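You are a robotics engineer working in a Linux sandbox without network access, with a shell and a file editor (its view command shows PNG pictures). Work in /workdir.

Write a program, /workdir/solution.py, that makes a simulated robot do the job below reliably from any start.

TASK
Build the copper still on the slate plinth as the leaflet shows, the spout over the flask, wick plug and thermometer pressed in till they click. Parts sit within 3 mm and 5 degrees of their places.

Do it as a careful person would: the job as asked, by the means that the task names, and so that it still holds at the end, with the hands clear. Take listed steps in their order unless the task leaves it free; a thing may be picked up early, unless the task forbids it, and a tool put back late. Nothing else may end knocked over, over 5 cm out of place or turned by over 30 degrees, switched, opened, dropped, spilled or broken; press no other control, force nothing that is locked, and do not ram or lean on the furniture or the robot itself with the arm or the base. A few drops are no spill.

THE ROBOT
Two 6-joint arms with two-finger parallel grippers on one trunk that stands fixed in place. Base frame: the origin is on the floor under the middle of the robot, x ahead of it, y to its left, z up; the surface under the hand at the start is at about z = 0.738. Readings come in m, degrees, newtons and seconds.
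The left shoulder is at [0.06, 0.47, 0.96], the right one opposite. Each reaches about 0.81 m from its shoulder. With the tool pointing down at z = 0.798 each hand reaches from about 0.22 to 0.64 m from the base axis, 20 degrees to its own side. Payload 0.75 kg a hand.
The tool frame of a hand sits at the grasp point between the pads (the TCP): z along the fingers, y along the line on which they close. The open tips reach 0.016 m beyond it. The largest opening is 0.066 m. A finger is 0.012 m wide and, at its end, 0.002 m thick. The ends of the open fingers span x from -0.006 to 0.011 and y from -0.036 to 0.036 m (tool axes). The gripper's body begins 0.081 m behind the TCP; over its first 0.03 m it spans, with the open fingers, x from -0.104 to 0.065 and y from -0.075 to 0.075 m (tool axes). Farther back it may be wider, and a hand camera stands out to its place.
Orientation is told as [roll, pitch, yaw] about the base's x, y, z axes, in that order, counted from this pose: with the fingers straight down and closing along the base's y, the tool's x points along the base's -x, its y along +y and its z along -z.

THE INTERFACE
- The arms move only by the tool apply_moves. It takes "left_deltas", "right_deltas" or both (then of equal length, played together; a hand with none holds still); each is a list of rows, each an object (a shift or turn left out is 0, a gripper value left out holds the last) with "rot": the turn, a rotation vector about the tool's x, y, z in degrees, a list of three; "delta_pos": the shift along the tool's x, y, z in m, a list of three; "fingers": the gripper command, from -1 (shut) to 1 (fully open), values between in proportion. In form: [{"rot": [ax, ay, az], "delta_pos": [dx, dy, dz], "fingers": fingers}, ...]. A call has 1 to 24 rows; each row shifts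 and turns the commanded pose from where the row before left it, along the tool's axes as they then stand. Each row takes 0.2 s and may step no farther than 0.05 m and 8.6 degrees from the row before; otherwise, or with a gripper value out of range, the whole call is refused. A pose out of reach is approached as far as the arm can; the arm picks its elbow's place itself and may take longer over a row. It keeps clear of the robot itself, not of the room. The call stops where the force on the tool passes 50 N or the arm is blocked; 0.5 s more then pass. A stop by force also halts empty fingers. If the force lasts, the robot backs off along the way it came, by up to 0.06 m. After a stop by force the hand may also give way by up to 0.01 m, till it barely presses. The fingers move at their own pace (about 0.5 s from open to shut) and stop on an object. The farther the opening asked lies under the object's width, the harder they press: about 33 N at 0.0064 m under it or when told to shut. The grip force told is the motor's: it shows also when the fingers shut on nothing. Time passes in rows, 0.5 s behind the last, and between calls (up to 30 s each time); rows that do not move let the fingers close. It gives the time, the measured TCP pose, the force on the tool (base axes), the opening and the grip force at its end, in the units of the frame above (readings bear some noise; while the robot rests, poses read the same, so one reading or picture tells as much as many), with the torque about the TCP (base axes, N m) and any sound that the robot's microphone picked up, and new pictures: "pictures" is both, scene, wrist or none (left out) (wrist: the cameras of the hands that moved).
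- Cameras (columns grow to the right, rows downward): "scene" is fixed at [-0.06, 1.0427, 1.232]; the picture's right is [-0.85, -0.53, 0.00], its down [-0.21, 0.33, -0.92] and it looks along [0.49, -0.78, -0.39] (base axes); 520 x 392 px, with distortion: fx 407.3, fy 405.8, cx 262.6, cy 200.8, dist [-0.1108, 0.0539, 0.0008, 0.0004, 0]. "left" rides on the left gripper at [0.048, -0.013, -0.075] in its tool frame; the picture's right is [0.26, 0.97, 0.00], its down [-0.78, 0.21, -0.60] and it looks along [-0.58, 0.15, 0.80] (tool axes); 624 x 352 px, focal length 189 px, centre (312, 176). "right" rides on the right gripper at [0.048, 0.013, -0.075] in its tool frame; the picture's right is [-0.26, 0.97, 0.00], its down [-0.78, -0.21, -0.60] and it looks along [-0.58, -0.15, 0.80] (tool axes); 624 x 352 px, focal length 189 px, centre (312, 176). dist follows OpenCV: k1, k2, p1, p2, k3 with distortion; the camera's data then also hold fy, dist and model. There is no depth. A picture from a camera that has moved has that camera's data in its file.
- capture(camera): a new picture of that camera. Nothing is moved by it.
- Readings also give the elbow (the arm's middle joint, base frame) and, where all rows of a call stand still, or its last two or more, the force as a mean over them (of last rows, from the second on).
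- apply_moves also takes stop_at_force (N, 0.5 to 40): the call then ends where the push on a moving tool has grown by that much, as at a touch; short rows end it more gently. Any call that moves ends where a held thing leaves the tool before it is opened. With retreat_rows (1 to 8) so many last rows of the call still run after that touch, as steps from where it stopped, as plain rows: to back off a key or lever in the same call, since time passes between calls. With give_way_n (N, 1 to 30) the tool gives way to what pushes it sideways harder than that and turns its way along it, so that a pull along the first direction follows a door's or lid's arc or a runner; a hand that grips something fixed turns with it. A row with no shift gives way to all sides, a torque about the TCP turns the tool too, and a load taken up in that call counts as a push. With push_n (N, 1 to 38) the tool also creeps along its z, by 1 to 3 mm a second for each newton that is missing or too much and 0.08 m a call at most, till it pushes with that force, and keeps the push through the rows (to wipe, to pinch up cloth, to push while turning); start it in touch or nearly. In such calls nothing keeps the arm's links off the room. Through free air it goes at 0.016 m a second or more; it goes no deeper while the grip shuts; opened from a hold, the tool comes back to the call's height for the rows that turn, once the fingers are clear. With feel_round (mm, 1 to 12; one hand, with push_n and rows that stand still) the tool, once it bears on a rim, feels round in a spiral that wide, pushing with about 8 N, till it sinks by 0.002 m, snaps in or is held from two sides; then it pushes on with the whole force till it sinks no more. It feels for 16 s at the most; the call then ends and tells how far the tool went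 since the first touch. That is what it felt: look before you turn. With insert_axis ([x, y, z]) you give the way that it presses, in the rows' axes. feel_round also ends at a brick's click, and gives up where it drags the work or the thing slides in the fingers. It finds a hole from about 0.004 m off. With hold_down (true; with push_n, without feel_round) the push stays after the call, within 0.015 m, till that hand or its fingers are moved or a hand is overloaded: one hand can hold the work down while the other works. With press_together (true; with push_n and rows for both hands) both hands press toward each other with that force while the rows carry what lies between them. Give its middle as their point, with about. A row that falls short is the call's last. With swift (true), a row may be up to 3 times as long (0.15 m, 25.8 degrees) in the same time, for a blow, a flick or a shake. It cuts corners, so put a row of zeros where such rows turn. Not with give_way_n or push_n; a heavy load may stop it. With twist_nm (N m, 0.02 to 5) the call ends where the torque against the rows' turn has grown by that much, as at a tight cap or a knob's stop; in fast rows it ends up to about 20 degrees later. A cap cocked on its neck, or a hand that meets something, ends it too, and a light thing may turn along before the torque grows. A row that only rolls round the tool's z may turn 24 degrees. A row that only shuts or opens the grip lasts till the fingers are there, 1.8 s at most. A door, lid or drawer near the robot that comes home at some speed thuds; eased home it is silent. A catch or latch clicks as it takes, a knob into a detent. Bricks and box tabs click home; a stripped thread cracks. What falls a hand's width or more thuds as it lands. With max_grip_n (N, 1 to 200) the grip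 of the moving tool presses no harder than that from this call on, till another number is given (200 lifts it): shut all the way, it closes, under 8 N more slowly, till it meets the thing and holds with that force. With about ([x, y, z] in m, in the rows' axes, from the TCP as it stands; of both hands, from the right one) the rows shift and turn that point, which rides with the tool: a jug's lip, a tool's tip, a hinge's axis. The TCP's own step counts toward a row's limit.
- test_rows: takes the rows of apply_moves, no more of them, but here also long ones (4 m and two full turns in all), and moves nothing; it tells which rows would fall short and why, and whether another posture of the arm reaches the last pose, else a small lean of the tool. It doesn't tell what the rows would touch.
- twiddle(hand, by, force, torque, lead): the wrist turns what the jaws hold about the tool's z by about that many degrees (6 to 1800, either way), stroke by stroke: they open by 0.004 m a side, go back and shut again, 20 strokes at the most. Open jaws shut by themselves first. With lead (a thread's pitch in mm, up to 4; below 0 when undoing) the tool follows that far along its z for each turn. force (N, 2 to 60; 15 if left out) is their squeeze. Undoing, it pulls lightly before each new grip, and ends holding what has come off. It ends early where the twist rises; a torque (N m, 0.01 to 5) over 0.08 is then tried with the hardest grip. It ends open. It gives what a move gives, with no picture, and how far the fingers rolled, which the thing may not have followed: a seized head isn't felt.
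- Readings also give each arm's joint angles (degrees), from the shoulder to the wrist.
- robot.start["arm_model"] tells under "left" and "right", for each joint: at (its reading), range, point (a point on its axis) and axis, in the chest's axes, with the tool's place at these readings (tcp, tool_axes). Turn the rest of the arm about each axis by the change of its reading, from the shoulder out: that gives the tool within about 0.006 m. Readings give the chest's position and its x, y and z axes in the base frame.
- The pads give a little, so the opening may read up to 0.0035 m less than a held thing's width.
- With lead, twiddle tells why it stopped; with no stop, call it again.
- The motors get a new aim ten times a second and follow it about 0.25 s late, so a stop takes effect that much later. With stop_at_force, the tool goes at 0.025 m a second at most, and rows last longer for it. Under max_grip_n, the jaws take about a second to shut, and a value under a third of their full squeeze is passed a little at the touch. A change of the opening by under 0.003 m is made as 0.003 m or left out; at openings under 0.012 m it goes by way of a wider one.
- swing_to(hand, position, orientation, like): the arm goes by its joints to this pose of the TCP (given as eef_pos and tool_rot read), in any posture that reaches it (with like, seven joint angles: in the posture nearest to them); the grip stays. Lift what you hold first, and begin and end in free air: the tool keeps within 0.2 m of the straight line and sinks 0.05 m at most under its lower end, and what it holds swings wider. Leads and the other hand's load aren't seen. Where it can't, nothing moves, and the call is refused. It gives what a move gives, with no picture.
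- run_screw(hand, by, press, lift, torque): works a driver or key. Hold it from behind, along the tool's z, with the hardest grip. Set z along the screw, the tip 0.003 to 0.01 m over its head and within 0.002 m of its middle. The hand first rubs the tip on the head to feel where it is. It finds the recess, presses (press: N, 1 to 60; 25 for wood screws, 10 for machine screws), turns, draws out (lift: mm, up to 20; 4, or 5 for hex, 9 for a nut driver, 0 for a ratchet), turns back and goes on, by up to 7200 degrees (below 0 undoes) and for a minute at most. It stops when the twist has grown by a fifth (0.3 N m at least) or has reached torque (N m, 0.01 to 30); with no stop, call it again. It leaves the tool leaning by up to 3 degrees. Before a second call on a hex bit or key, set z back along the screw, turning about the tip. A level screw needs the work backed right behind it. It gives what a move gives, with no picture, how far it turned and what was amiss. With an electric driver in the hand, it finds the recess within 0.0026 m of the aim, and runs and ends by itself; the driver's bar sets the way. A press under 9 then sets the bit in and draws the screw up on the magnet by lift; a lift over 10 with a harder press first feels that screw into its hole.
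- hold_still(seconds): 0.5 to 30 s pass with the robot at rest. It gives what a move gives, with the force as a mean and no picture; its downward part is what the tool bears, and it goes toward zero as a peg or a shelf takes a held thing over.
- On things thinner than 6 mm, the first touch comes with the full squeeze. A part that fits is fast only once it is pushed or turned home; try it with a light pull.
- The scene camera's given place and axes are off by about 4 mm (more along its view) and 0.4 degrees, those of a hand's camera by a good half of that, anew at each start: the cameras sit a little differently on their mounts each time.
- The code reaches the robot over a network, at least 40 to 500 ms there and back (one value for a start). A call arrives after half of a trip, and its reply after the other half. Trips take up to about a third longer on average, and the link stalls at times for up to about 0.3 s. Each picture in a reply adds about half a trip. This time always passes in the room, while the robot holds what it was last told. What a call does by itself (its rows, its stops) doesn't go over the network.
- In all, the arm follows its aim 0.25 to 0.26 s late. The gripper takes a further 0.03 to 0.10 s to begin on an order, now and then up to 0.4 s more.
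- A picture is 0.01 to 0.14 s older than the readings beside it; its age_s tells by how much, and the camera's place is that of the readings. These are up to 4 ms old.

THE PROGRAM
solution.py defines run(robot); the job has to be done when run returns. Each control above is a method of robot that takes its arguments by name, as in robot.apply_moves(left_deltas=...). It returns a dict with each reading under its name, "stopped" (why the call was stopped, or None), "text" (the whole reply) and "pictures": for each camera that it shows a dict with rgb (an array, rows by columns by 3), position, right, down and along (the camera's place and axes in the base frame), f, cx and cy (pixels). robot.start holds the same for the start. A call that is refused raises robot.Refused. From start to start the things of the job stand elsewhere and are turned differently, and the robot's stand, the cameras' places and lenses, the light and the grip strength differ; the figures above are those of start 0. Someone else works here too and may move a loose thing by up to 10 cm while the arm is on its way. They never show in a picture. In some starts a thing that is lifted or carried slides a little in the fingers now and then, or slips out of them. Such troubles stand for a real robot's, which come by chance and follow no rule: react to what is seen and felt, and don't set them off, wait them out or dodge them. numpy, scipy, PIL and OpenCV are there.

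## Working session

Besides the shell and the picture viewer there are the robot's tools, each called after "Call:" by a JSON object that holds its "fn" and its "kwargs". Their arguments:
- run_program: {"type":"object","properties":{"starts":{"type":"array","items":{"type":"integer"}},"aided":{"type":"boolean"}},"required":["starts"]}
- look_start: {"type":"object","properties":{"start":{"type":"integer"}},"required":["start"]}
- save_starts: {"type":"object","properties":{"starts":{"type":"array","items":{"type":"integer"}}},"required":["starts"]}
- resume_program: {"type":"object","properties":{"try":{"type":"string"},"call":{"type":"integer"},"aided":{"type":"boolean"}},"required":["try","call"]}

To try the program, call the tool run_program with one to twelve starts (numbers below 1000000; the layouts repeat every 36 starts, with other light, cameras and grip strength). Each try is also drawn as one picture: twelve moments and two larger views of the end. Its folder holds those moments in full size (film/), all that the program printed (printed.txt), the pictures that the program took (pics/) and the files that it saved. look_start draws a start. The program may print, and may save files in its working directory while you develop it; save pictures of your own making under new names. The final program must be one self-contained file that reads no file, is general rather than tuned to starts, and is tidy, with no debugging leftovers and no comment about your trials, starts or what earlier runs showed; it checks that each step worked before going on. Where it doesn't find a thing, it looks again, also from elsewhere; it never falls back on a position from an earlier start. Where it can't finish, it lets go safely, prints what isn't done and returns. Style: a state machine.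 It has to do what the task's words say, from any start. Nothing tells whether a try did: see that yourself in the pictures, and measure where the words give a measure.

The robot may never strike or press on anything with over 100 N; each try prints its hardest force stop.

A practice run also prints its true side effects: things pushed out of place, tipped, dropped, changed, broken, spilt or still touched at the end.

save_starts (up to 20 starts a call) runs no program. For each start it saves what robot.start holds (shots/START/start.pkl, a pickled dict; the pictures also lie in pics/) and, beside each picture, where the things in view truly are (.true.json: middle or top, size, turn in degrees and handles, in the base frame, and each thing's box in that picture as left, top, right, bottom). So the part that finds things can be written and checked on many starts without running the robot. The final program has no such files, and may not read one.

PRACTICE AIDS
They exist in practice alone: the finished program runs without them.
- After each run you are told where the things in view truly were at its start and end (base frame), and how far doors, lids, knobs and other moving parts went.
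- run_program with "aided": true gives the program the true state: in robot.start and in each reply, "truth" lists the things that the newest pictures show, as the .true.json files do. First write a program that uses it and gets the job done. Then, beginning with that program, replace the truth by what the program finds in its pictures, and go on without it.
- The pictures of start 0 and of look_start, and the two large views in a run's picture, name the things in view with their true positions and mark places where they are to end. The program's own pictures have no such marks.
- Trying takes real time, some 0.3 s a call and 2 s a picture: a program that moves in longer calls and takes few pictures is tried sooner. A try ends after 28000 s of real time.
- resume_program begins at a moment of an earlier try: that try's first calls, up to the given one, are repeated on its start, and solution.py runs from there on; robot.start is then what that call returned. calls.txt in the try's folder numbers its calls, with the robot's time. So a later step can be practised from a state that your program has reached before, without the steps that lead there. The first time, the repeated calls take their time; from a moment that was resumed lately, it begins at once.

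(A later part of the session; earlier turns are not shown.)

View /workdir/v/scenes1.png

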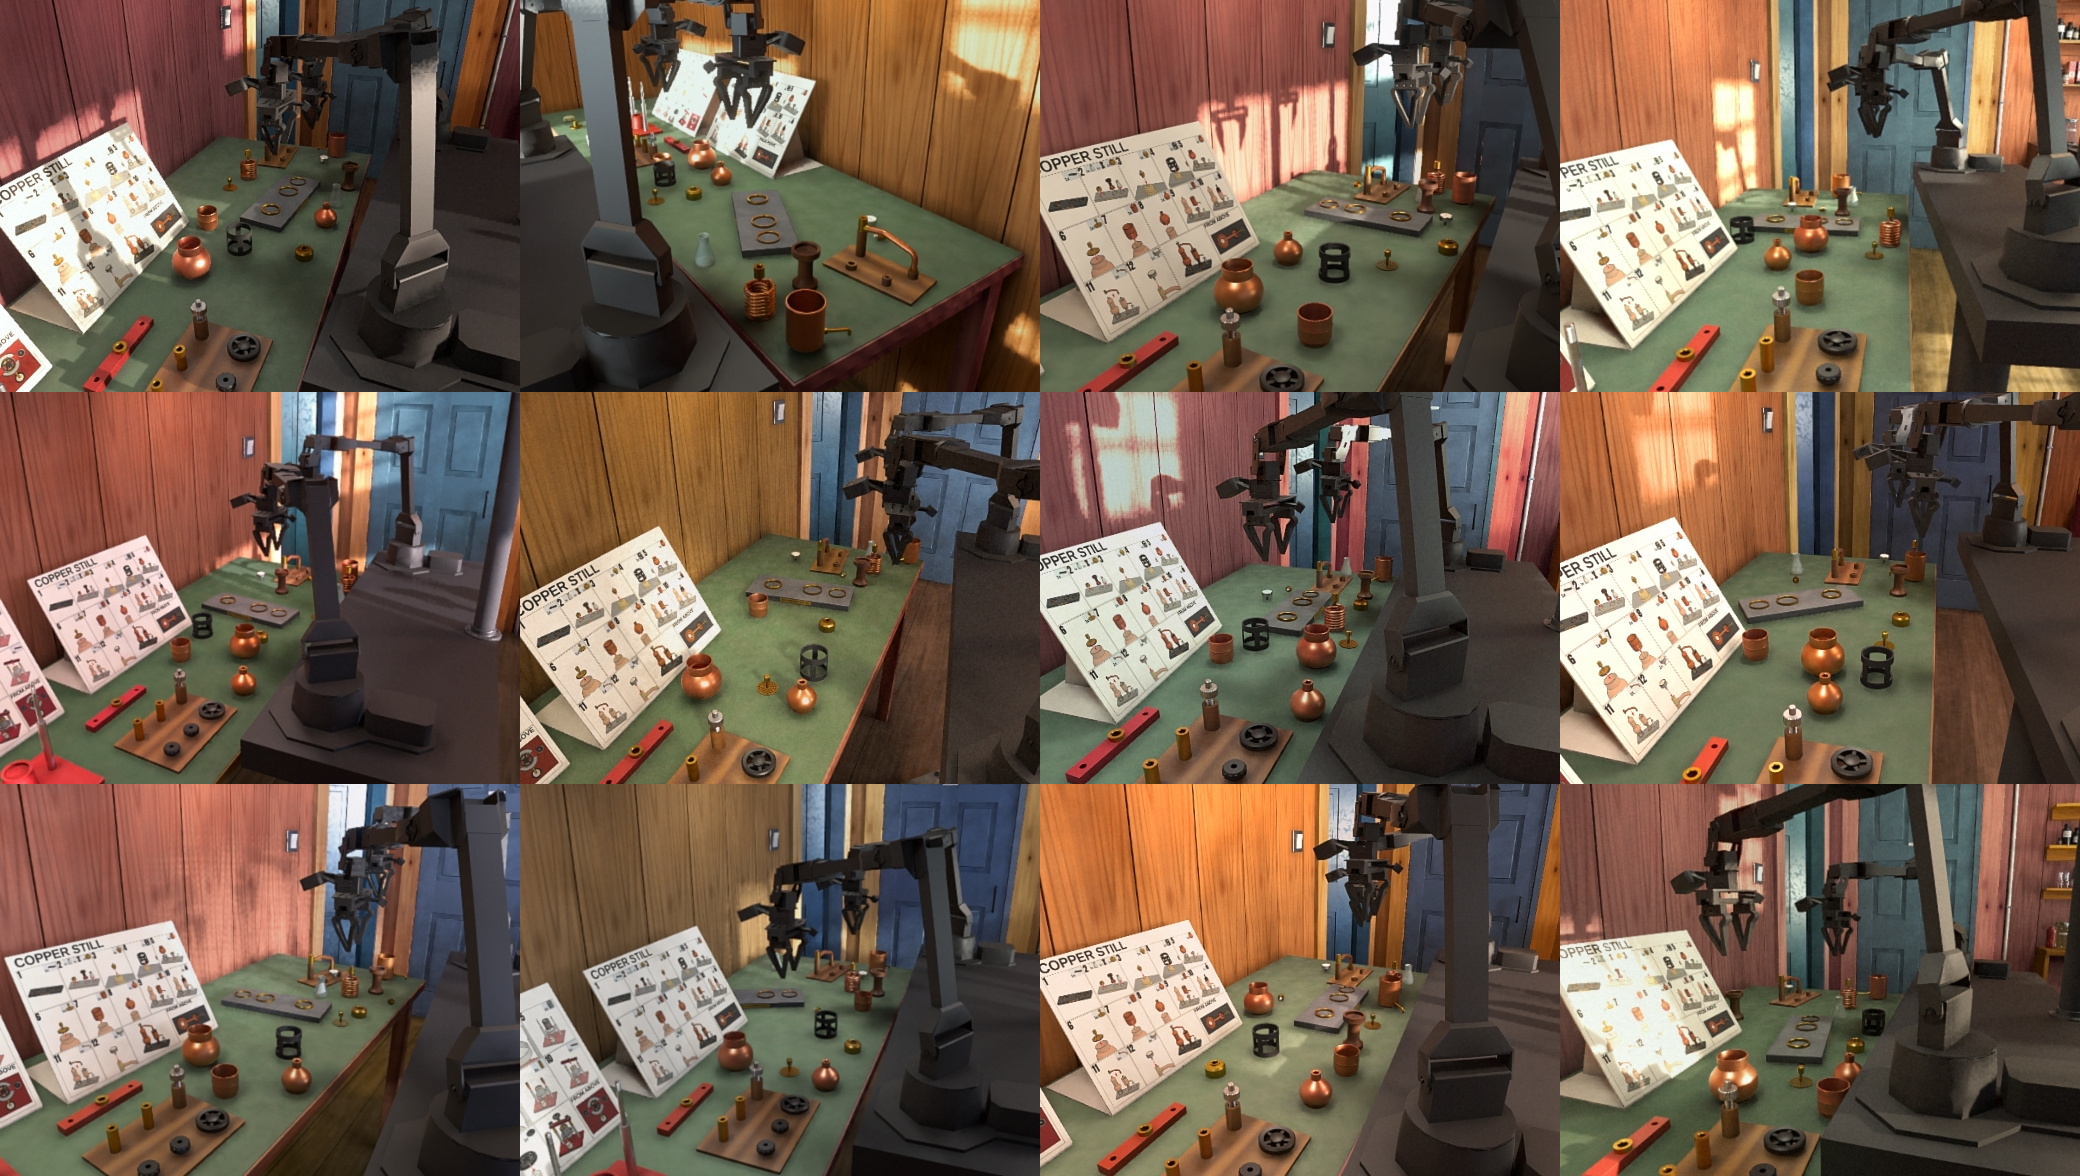

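View /workdir/v/scenes2.png

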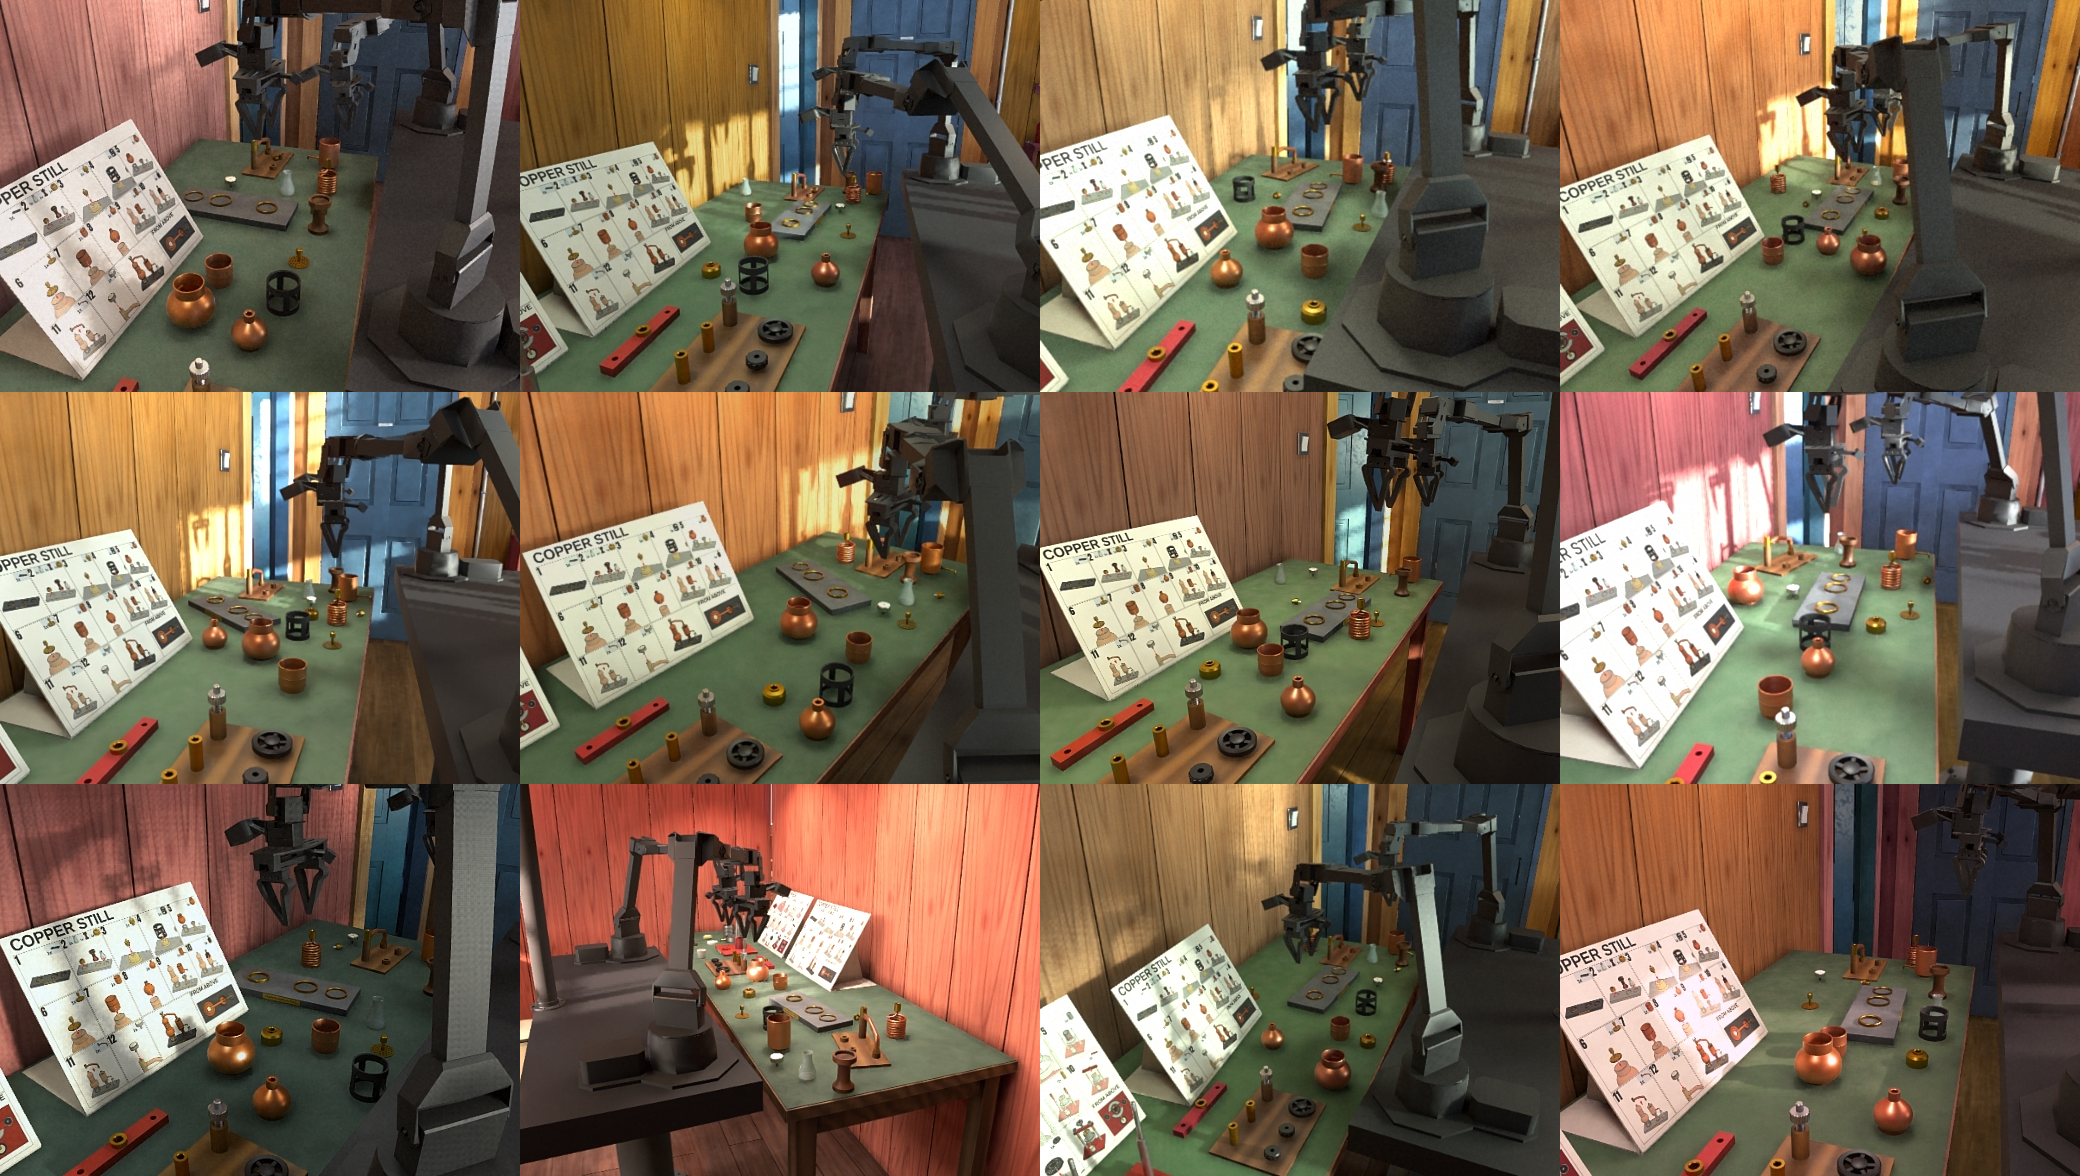

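```bash
cd /workdir; cat > plot_layouts.py <<'E'
import json,glob,pickle
import numpy as np, cv2
W=np.full((6*330,6*330,3),255,np.uint8)
ab={'slate plinth':'PL','brass burner':'bu','black stove ring':'st','copper boiler':'BO','brass sieve':'si','copper column':'co','onion dome':'do','wooden pillar':'pi','copper cooler':'CL','cooling coil':'ci','receiving flask':'fl','swan neck pipe':'SW','wick plug':'w','round thermometer':'t','pipe holder':'H','leaflet':'LEAF'}
for s in range(36):
    T={}
    for c in ('scene','left','right'):
        for t in json.load(open(f'shots/{s}/pics/000_{c}.true.json'))['things']:
            T.setdefault(t['name'],t)
    ox,oy=(s%6)*330,(s//6)*330
    f=lambda x,y:(int(ox+165-y*260),int(oy+300-x*260))
    cv2.rectangle(W,(ox,oy),(ox+329,oy+329),(0,0,0))
    cv2.putText(W,str(s),(ox+5,oy+20),0,0.6,(0,0,0),2)
    for y in(.47,-.47):
        cv2.circle(W,f(.06,y),4,(255,0,0),-1)
    for n,t in T.items():
        c=t['centre'];sz=t['size'];a=np.radians(t['yaw'])
        R=np.array([[np.cos(a),-np.sin(a)],[np.sin(a),np.cos(a)]])
        if abs(sz[0]-sz[1])<1e-3: cv2.circle(W,f(*c[:2]),int(sz[0]*130),(0,0,255) if t['tilt']>20 else (0,120,0))
        else:
            P=[f(*(np.array(c[:2])+R@np.array([i*sz[0]/2,j*sz[1]/2]))) for i,j in((1,1),(1,-1),(-1,-1),(-1,1))]
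            cv2.polylines(W,[np.array(P)],True,(0,0,0))
            cv2.line(W,f(*c[:2]),f(*(np.array(c[:2])+R[:,0]*sz[0]/2)),(255,0,255))
        cv2.putText(W,ab.get(n,''),f(c[0],c[1]),0,0.4,(0,0,0))
    miss=[v for k,v in ab.items() if k not in T]
    print(s,miss,[(n,t['tilt'],t['foot_top_z']) for n,t in T.items() if t['tilt']>0 ],T['slate plinth']['foot_top_z'][0], [n for n in T if n not in ab])
cv2.imwrite('v/layouts.png',W)
E
python3 plot_layouts.py
```

```text
0 ['H', 'LEAF'] [('wick plug', 90, [0.746, 0.765])] 0.738 ['knurled spindle', 'black hand wheel']
1 ['LEAF'] [('wick plug', 90, [0.735, 0.754])] 0.735 ['knurled spindle']
2 ['LEAF'] [('wick plug', 90, [0.746, 0.765])] 0.746 []
3 ['LEAF'] [('wick plug', 90, [0.743, 0.762])] 0.735 []
4 ['H'] [('wick plug', 84, [0.736, 0.758])] 0.737 ['knurled spindle']
5 ['LEAF'] [('wick plug', 90, [0.748, 0.767]), ('round thermometer', 90, [0.742, 0.787])] 0.748 []
6 ['H', 'LEAF'] [('wick plug', 90, [0.748, 0.767])] 0.748 ['knurled spindle', 'black hand wheel']
7 ['H', 'LEAF'] [('wick plug', 90, [0.745, 0.764])] 0.745 []
8 ['LEAF'] [('wick plug', 90, [0.734, 0.753])] 0.734 ['knurled spindle']
9 ['LEAF'] [('wick plug', 90, [0.741, 0.76])] 0.741 ['knurled spindle']
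10 ['H'] [('wick plug', 90, [0.745, 0.764])] 0.745 ['knurled spindle']
11 ['LEAF'] [('wick plug', 90, [0.733, 0.752])] 0.733 []
12 ['LEAF'] [('wick plug', 90, [0.743, 0.762])] 0.743 ['knurled spindle']
13 ['LEAF'] [('wick plug', 90, [0.742, 0.761])] 0.742 ['knurled spindle']
14 ['LEAF'] [('wick plug', 90, [0.732, 0.751])] 0.732 []
15 ['LEAF'] [('wick plug', 90, [0.736, 0.755])] 0.736 []
16 ['LEAF'] [('wick plug', 129, [0.737, 0.768])] 0.742 ['knurled spindle']
17 ['LEAF'] [('wick plug', 90, [0.75, 0.769])] 0.75 []
18 ['H'] [('wick plug', 90, [0.748, 0.767])] 0.748 ['knurled spindle']
19 ['LEAF'] [('wick plug', 90, [0.737, 0.756])] 0.737 ['knurled spindle']
20 ['LEAF'] [('wick plug', 90, [0.731, 0.75])] 0.731 ['knurled spindle']
21 ['H', 'LEAF'] [('wick plug', 90, [0.741, 0.76])] 0.741 ['knurled spindle', 'black hand wheel']
22 ['LEAF'] [('wick plug', 90, [0.748, 0.767])] 0.748 ['knurled spindle']
23 ['H'] [('wick plug', 90, [0.745, 0.764])] 0.745 ['knurled spindle']
24 [] [('wick plug', 90, [0.741, 0.76])] 0.733 []
25 ['LEAF'] [('wick plug', 90, [0.751, 0.77])] 0.743 ['knurled spindle']
26 ['H'] [('wick plug', 90, [0.735, 0.754])] 0.735 ['knurled spindle']
27 ['LEAF'] [('wick plug', 90, [0.742, 0.761])] 0.742 ['knurled spindle']
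28 ['LEAF'] [('wick plug', 90, [0.747, 0.766])] 0.747 ['knurled spindle']
29 ['LEAF'] [('wick plug', 90, [0.744, 0.763])] 0.744 ['knurled spindle']
30 ['H', 'LEAF'] [('wick plug', 90, [0.737, 0.756])] 0.737 []
31 [] [('wick plug', 90, [0.742, 0.761])] 0.742 []
32 ['H'] [('wick plug', 90, [0.736, 0.755])] 0.736 ['knurled spindle']
33 ['LEAF'] [('wick plug', 90, [0.736, 0.755])] 0.736 ['knurled spindle']
34 ['H'] [('wick plug', 90, [0.742, 0.761])] 0.742 ['knurled spindle']
35 ['H', 'LEAF'] [('wick plug', 90, [0.744, 0.763])] 0.744 []
```

View /workdir/v/layouts.png

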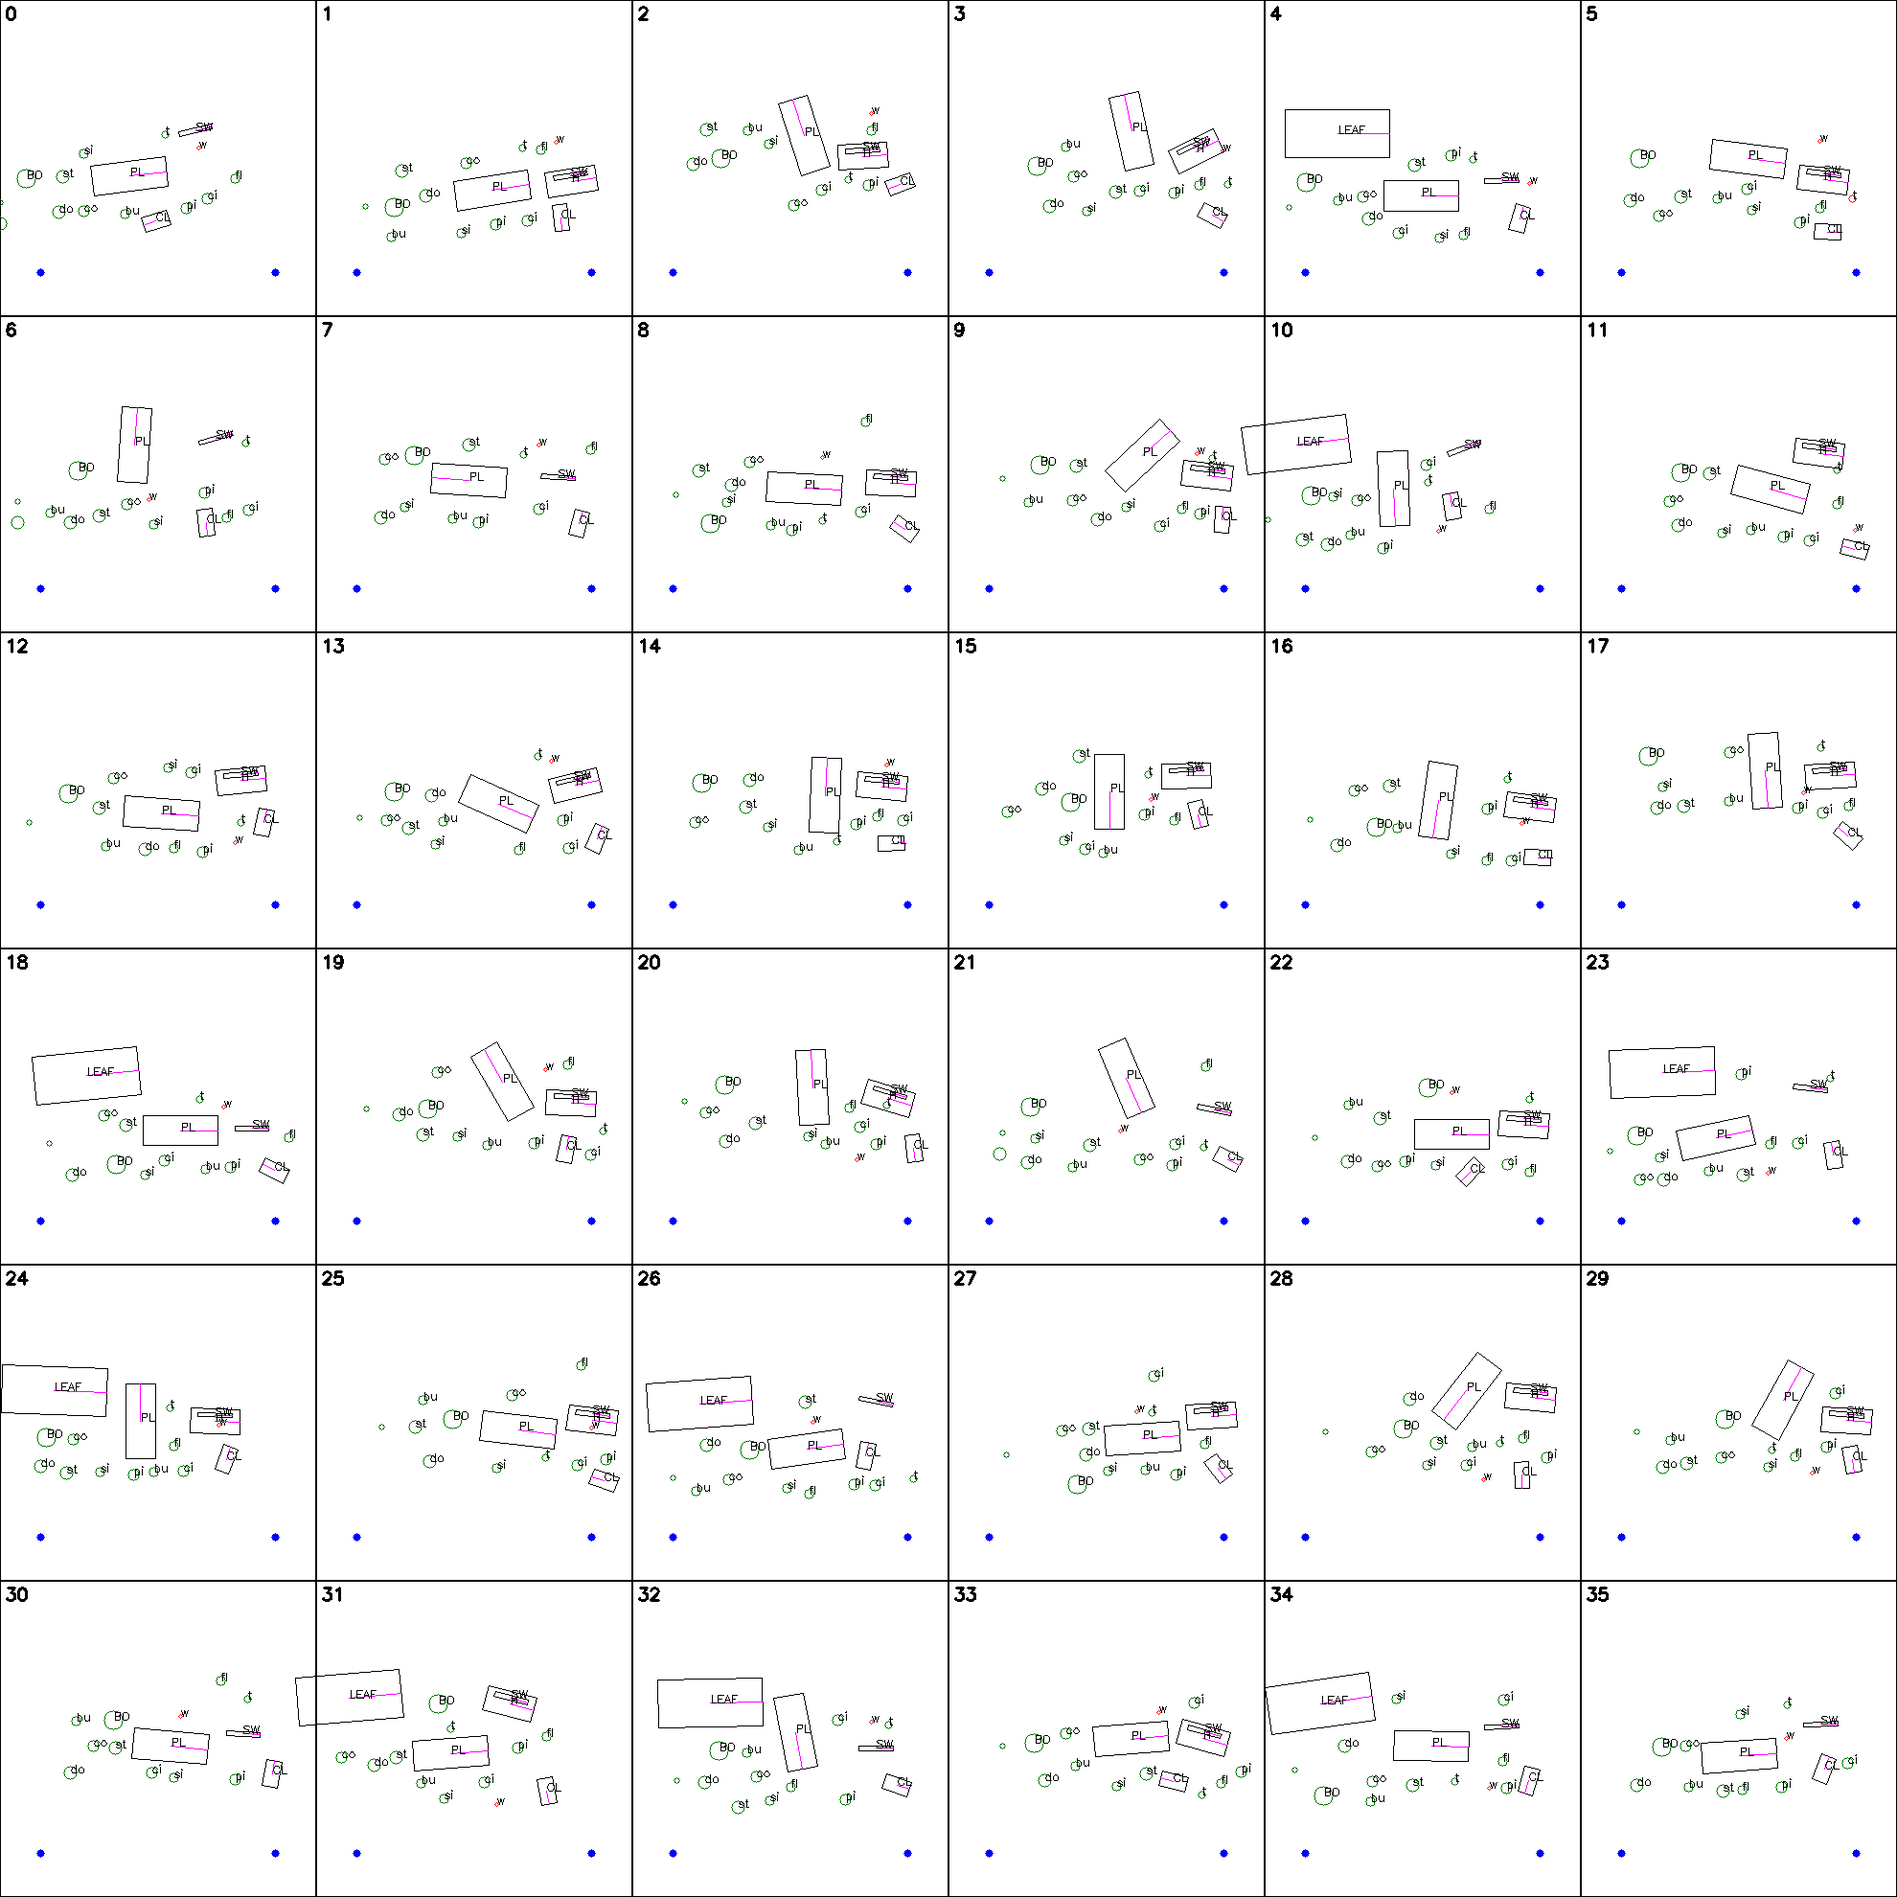

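View /workdir/runs/003_start2/pics/000_scene.png

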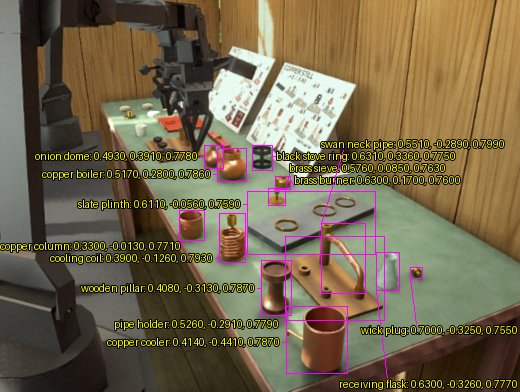

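```bash
cd /workdir; pip list 2>/dev/null; which gcc g++ cc clang; python3 --version; lscpu | head -20
mkdir -p exp; cat > exp/base.py <<'E'
import numpy as np, pickle, json, time
from scipy.spatial.transform import Rotation as Rot
R0=np.diag([-1.,1,-1])
def rpy2R(r): return Rot.from_euler('xyz',r,degrees=True).as_matrix()@R0
def R2rpy(R): return Rot.from_matrix(R@R0).as_euler('xyz',degrees=True)
def Rz(a): return Rot.from_euler('z',a,degrees=True).as_matrix()
def Ry(a): return Rot.from_euler('y',a,degrees=True).as_matrix()
def Rx(a): return Rot.from_euler('x',a,degrees=True).as_matrix()
def ori(az,pitch,roll=0):
    # tool leaning outward along azimuth az by pitch, rolled about own z
    return Rz(az)@Ry(-pitch)@R0@Rz(roll)
class Bot:
    def __init__(s,robot):
        s.r=robot; s.last=robot.start; s.log=[('start',None,robot.start)]
        s.cmd={h:s.pose(h) for h in('left','right')}
    def pose(s,h): return np.array(s.last[h+'_eef_pos']),rpy2R(s.last[h+'_tool_rot'])
    def call(s,name,**k):
        r=getattr(s.r,name)(**k); s.log.append((name,k,r))
        if 'left_eef_pos' in r: s.last=r
        return r
    def rows(s,p0,Ra,p1,Rb,step=0.03,astep=7,n=None):
        rv=Rot.from_matrix(Ra.T@Rb).as_rotvec()
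        n=n or int(max(1,np.ceil(np.linalg.norm(p1-p0)/step),np.ceil(np.degrees(np.linalg.norm(rv))/astep)))
        out=[];R=Ra
        for i in range(n):
            out.append({'rot':list(np.degrees(rv)/n),'delta_pos':list(R.T@(p1-p0)/n)})
            R=R@Rot.from_rotvec(rv/n).as_matrix()
        return out
    def go(s,h,p,R,pics='none',frm='cmd',**k):
        p0,Ra=s.cmd[h] if frm=='cmd' else s.pose(h)
        rows=s.rows(p0,Ra,np.array(p,float),R,**{a:k.pop(a) for a in('step','astep','n') if a in k})
        while rows:
            r=s.call('apply_moves',**{h+'_deltas':rows[:24]},pictures=pics if len(rows)<=24 else 'none',**k); rows=rows[24:]
            if r['stopped']: print('STOP',r['stopped']); break
        s.cmd[h]=(np.array(p,float),R)
        pm,Rm=s.pose(h)
        print(h,'cmd',np.round(p,4),'err mm',np.round((pm-p)*1e3,1),'deg',np.round(np.degrees(Rot.from_matrix(Rm@R.T).as_rotvec()),1),'F',r[h+'_ft_force'],'t',r['time_s'])
        return r
    def grip(s,h,v,**k):
        return s.call('apply_moves',**{h+'_deltas':[{'fingers':v}]},**k)
    def save(s,name='log.pkl'): pickle.dump(s.log,open(name,'wb'))
E
cat > exp/e1.py <<'E'
def run(robot):
    b=Bot(robot)
    for z in (0.93,0.87):
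        for y in (0.48,0.39,0.30,0.21) if z>0.9 else (0.21,0.30,0.39,0.48):
            x=0.505+(z-0.87)*0.5
            r=b.go('left',[x,y,z+0.02],ori(-15,35),pics='wrist')
    print(r['text']); print(r.keys())
    b.save()
E
cat exp/base.py exp/e1.py > solution.py
```

```text
Python 3.13.15which: no gcc in (/usr/local/sbin:/usr/local/bin:/usr/sbin:/usr/bin:/sbin:/bin)
which: no g++ in (/usr/local/sbin:/usr/local/bin:/usr/sbin:/usr/bin:/sbin:/bin)
which: no cc in (/usr/local/sbin:/usr/local/bin:/usr/sbin:/usr/bin:/sbin:/bin)
which: no clang in (/usr/local/sbin:/usr/local/bin:/usr/sbin:/usr/bin:/sbin:/bin)
bash: lscpu: command not found
```

Call:
{"fn": "run_program", "kwargs": {"starts": [4], "aided": true}}

```text
start 4: the program ran to its end; ended at 15 s after 8 calls; force stops 0; side effects: none; picture: runs/004_start4/film.png
truly, at the start (base frame, m): slate plinth middle [0.367, 0.005, 0.751], turned -90.0 degrees; brass burner middle [0.348, 0.339, 0.751], turned -160.0 degrees; black stove ring middle [0.492, 0.033, 0.766], turned -39.0 degrees; copper boiler middle [0.422, 0.467, 0.777], turned 4.0 degrees; brass sieve middle [0.198, -0.066, 0.755], turned 34.0 degrees; copper column middle [0.365, 0.242, 0.762], turned -26.0 degrees; onion dome middle [0.274, 0.219, 0.769], turned -63.0 degrees; wooden pillar middle [0.53, -0.112, 0.778], turned -62.0 degrees; copper cooler middle [0.276, -0.39, 0.779], turned -16.0 degrees; cooling coil middle [0.218, 0.1, 0.784], turned 51.0 degrees; receiving flask middle [0.211, -0.164, 0.768], turned -30.0 degrees; swan neck pipe middle [0.429, -0.316, 0.79], turned -89.0 degrees; wick plug middle [0.418, -0.427, 0.747], turned -65.0 degrees; round thermometer middle [0.513, -0.201, 0.751],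 turned 139.0 degrees; leaflet middle [0.616, 0.342, 0.87], turned -90.0 degrees; knurled spindle middle [0.32, 0.535, 0.788], turned -90.0 degrees
truly, at the end (base frame, m): slate plinth middle [0.367, 0.005, 0.751], turned -90.0 degrees; brass burner middle [0.348, 0.339, 0.751], turned -160.0 degrees; black stove ring middle [0.492, 0.033, 0.766], turned -39.0 degrees; copper boiler middle [0.422, 0.467, 0.777], turned 4.0 degrees; brass sieve middle [0.198, -0.066, 0.755], turned 34.0 degrees; copper column middle [0.365, 0.242, 0.762], turned -26.0 degrees; onion dome middle [0.274, 0.219, 0.769], turned -63.0 degrees; wooden pillar middle [0.53, -0.112, 0.778], turned -62.0 degrees; copper cooler middle [0.276, -0.39, 0.779], turned -16.0 degrees; cooling coil middle [0.218, 0.1, 0.784], turned 51.0 degrees; receiving flask middle [0.211, -0.164, 0.768], turned -30.0 degrees; swan neck pipe middle [0.429, -0.316, 0.79], turned -89.0 degrees; wick plug middle [0.418, -0.427, 0.747], turned -65.0 degrees; round thermometer middle [0.513, -0.201, 0.751], turned 139.0 degrees; leaflet middle [0.616, 0.342, 0.87], turned -90.0 degrees; red crossbar middle [0.434, 0.62, 0.749], turned -90.0 degrees
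left cmd [0.535 0.48  0.95 ] err mm [-2.  -3.6  0.5] deg [-0.4  0.  -0.5] F [-1.3, 0.8, 1.4] t 3.1
left cmd [0.535 0.39  0.95 ] err mm [-3.1  1.1 -1. ] deg [-0.8  0.3 -0.2] F [-2.9, 1.1, -0.7] t 4.7
left cmd [0.535 0.3   0.95 ] err mm [-2.9 -0.4 -1.1] deg [-0.5  0.  -0.1] F [-4.4, 1.1, -0.5] t 6.5
left cmd [0.535 0.21  0.95 ] err mm [-2.6 -1.4  0.2] deg [-0.3  0.1 -0.2] F [-4.4, 4.0, -1.2] t 8.1
left cmd [0.505 0.21  0.89 ] err mm [ 4.7 -1.6  7.6] deg [-0.5 -0.5  0.3] F [0.4, -0.3, 2.0] t 9.7
left cmd [0.505 0.3   0.89 ] err mm [-0.6 -1.9 -6.9] deg [ 0.3  0.7 -0.1] F [4.9, -2.7, -1.5] t 11.3
left cmd [0.505 0.39  0.89 ] err mm [-1.1 -1.  -7. ] deg [-0.2  0.7 -0.4] F [4.6, -0.7, -0.9] t 13.2
left cmd [0.505 0.48  0.89 ] err mm [-1.2 -1.8 -6.2] deg [-0.6  0.5 -0.2] F [-2.4, -0.2, -1.9] t 14.8
time_s: 14.8
left_eef_pos: [0.5038, 0.4782, 0.8838]
left_tool_rot: [-0.9, -34.7, -14.7]
left_ft_force: [-2.4, -0.2, -1.9]
left_moment: [0.09, -0.11, 0.04]
left_grip_width: 0.066
left_finger_force: 0.1
left_joint angles: [-6.8, 10.0, 0.0, 121.0, 38.8, 20.8, -55.0]
left_elbow: [0.17, 0.4829, 1.2451]
right_eef_pos: [0.274, -0.0898, 1.0574]
right_tool_rot: [-0.8, 0.4, 0.2]
right_ft_force: [0.0, -0.2, 0.4]
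right_moment: [0.05, -0.09, 0.0]
right_grip_width: 0.066
right_finger_force: 0.0
right_joint angles: [60.6, 16.2, 0.0, 69.0, 0.0, 95.8, 60.3]
right_elbow: [0.1289, -0.347, 1.2319]
left joints allow a turn about the tool's z of: [120.0, -230.0]
chest position: [-0.0001, 0.0001, 0.96]
chest axes: [[1.0, 0.0, 0.0], [0.0, 1.0, 0.0], [0.0, 0.0, 1.0]]
dict_keys(['stopped', 'text', 'time_s', 'left_eef_pos', 'left_tool_rot', 'left_ft_force', 'left_moment', 'left_grip_width', 'left_finger_force', 'left_joint angles', 'left_elbow', 'right_eef_pos', 'right_tool_rot', 'right_ft_force', 'right_moment', 'right_grip_width', 'right_finger_force', 'right_joint angles', 'right_elbow', "left joints allow a turn about the tool's z of", 'chest position', 'chest axes', 'truth', 'pictures'])
```

```bash
cd /workdir; cat > mont.py <<'E'
import sys,cv2,numpy as np
def mont(ims,cols,out,scale=1.0):
    ims=[cv2.resize(i,None,fx=scale,fy=scale,interpolation=cv2.INTER_CUBIC if scale>1 else cv2.INTER_AREA) for i in ims]
    h=max(i.shape[0] for i in ims);w=max(i.shape[1] for i in ims)
    W=np.zeros((h*((len(ims)+cols-1)//cols),w*cols,3),np.uint8)
    for k,i in enumerate(ims): W[(k//cols)*h:(k//cols)*h+i.shape[0],(k%cols)*w:(k%cols)*w+i.shape[1]]=i
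    cv2.imwrite(out,W)
if __name__=='__main__':
    out,cols,scale=sys.argv[1],int(sys.argv[2]),float(sys.argv[3])
    ims=[]
    for f in sys.argv[4:]:
        i=cv2.imread(f)
        if i.shape[1]==624: i=i[::-1,::-1].copy()
        cv2.putText(i,f.split('/')[-1][:-4],(3,12),0,0.4,(0,255,255));ims.append(i)
    mont(ims,cols,out,scale)
E
python3 mont.py v/m.png 2 1.5 runs/004_start4/pics/00[1-9]_left.png runs/004_start4/pics/010_left.png
```

```text
(no output)
```

View /workdir/v/m.png

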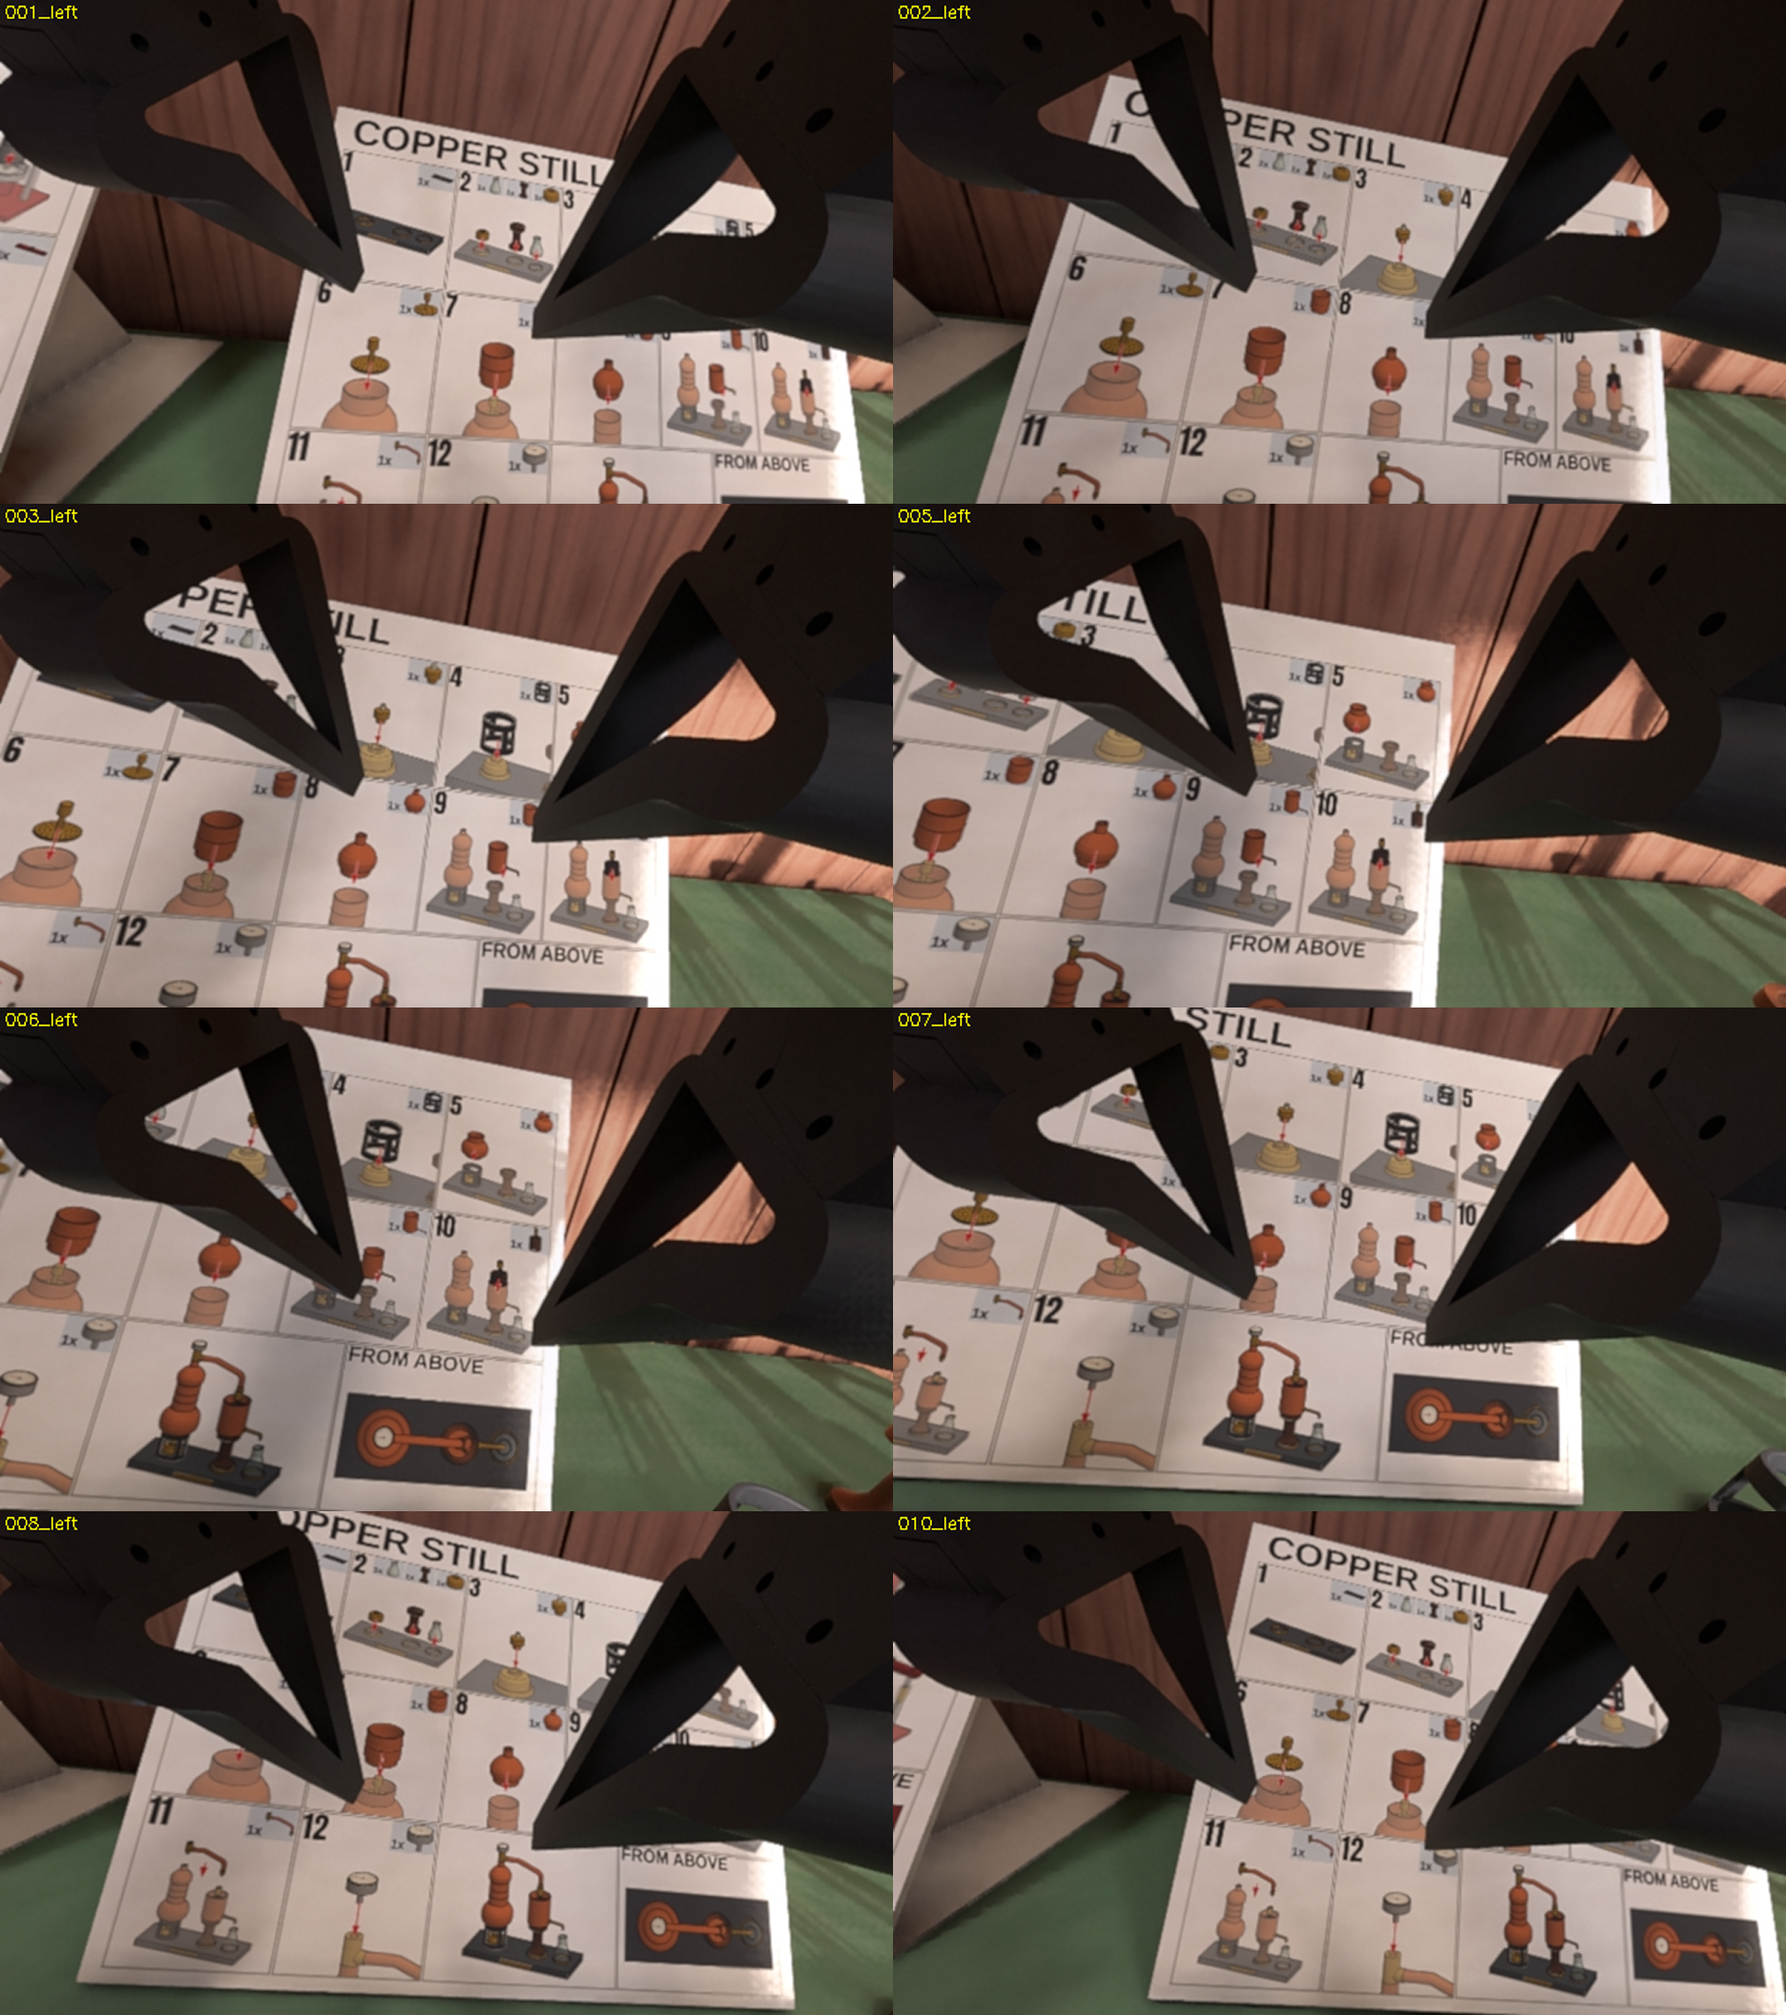

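```bash
cd /workdir; cat >> exp/base.py <<'E'
SH={'left':np.array([.06,.47,.96]),'right':np.array([.06,-.47,.96])}
def azim(h,p): d=np.array(p[:2])-SH[h][:2]; return np.degrees(np.arctan2(d[1],d[0]))
def truth(b):
    T={}
    for n,k,r in b.log:
        for t in r.get('truth',[]) or []: T[t['name']]=t
    return T
E
cat > exp/e2.py <<'E'
def run(robot):
    b=Bot(robot)
    print(str(robot.start['truth'])[:600])
    T=truth(b)
    z0=T['slate plinth']['foot_top_z'][0]
    b.go('right',[0.25,-0.40,1.02],ori(0,0))
    for h,names in (('left',['black stove ring','brass burner','copper boiler','copper column','onion dome','cooling coil','slate plinth']),('right',['brass sieve','receiving flask','copper cooler','wick plug','swan neck pipe','round thermometer','wooden pillar','slate plinth'])):
        for n in names:
            t=T[n]; c=np.array(t['centre']); top=t['foot_top_z'][1]
            az=azim(h,c); d=np.hypot(*(c-SH[h])[:2])
            pitch=max(0,(d-0.5)*200)
            hi=np.r_[c[:2],z0+0.15]
            b.go(h,hi,ori(az,pitch),pics='wrist'); print(n,len(b.log))
            b.go(h,np.r_[c[:2],top+0.025],ori(az,pitch),pics='wrist')
            b.go(h,hi,ori(az,pitch))
        b.go(h,[0.25,0.40 if h=='left' else -0.4,1.02],ori(0,0))
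    b.save()
E
cat exp/base.py exp/e2.py > solution.py
```

```text
(no output)
```

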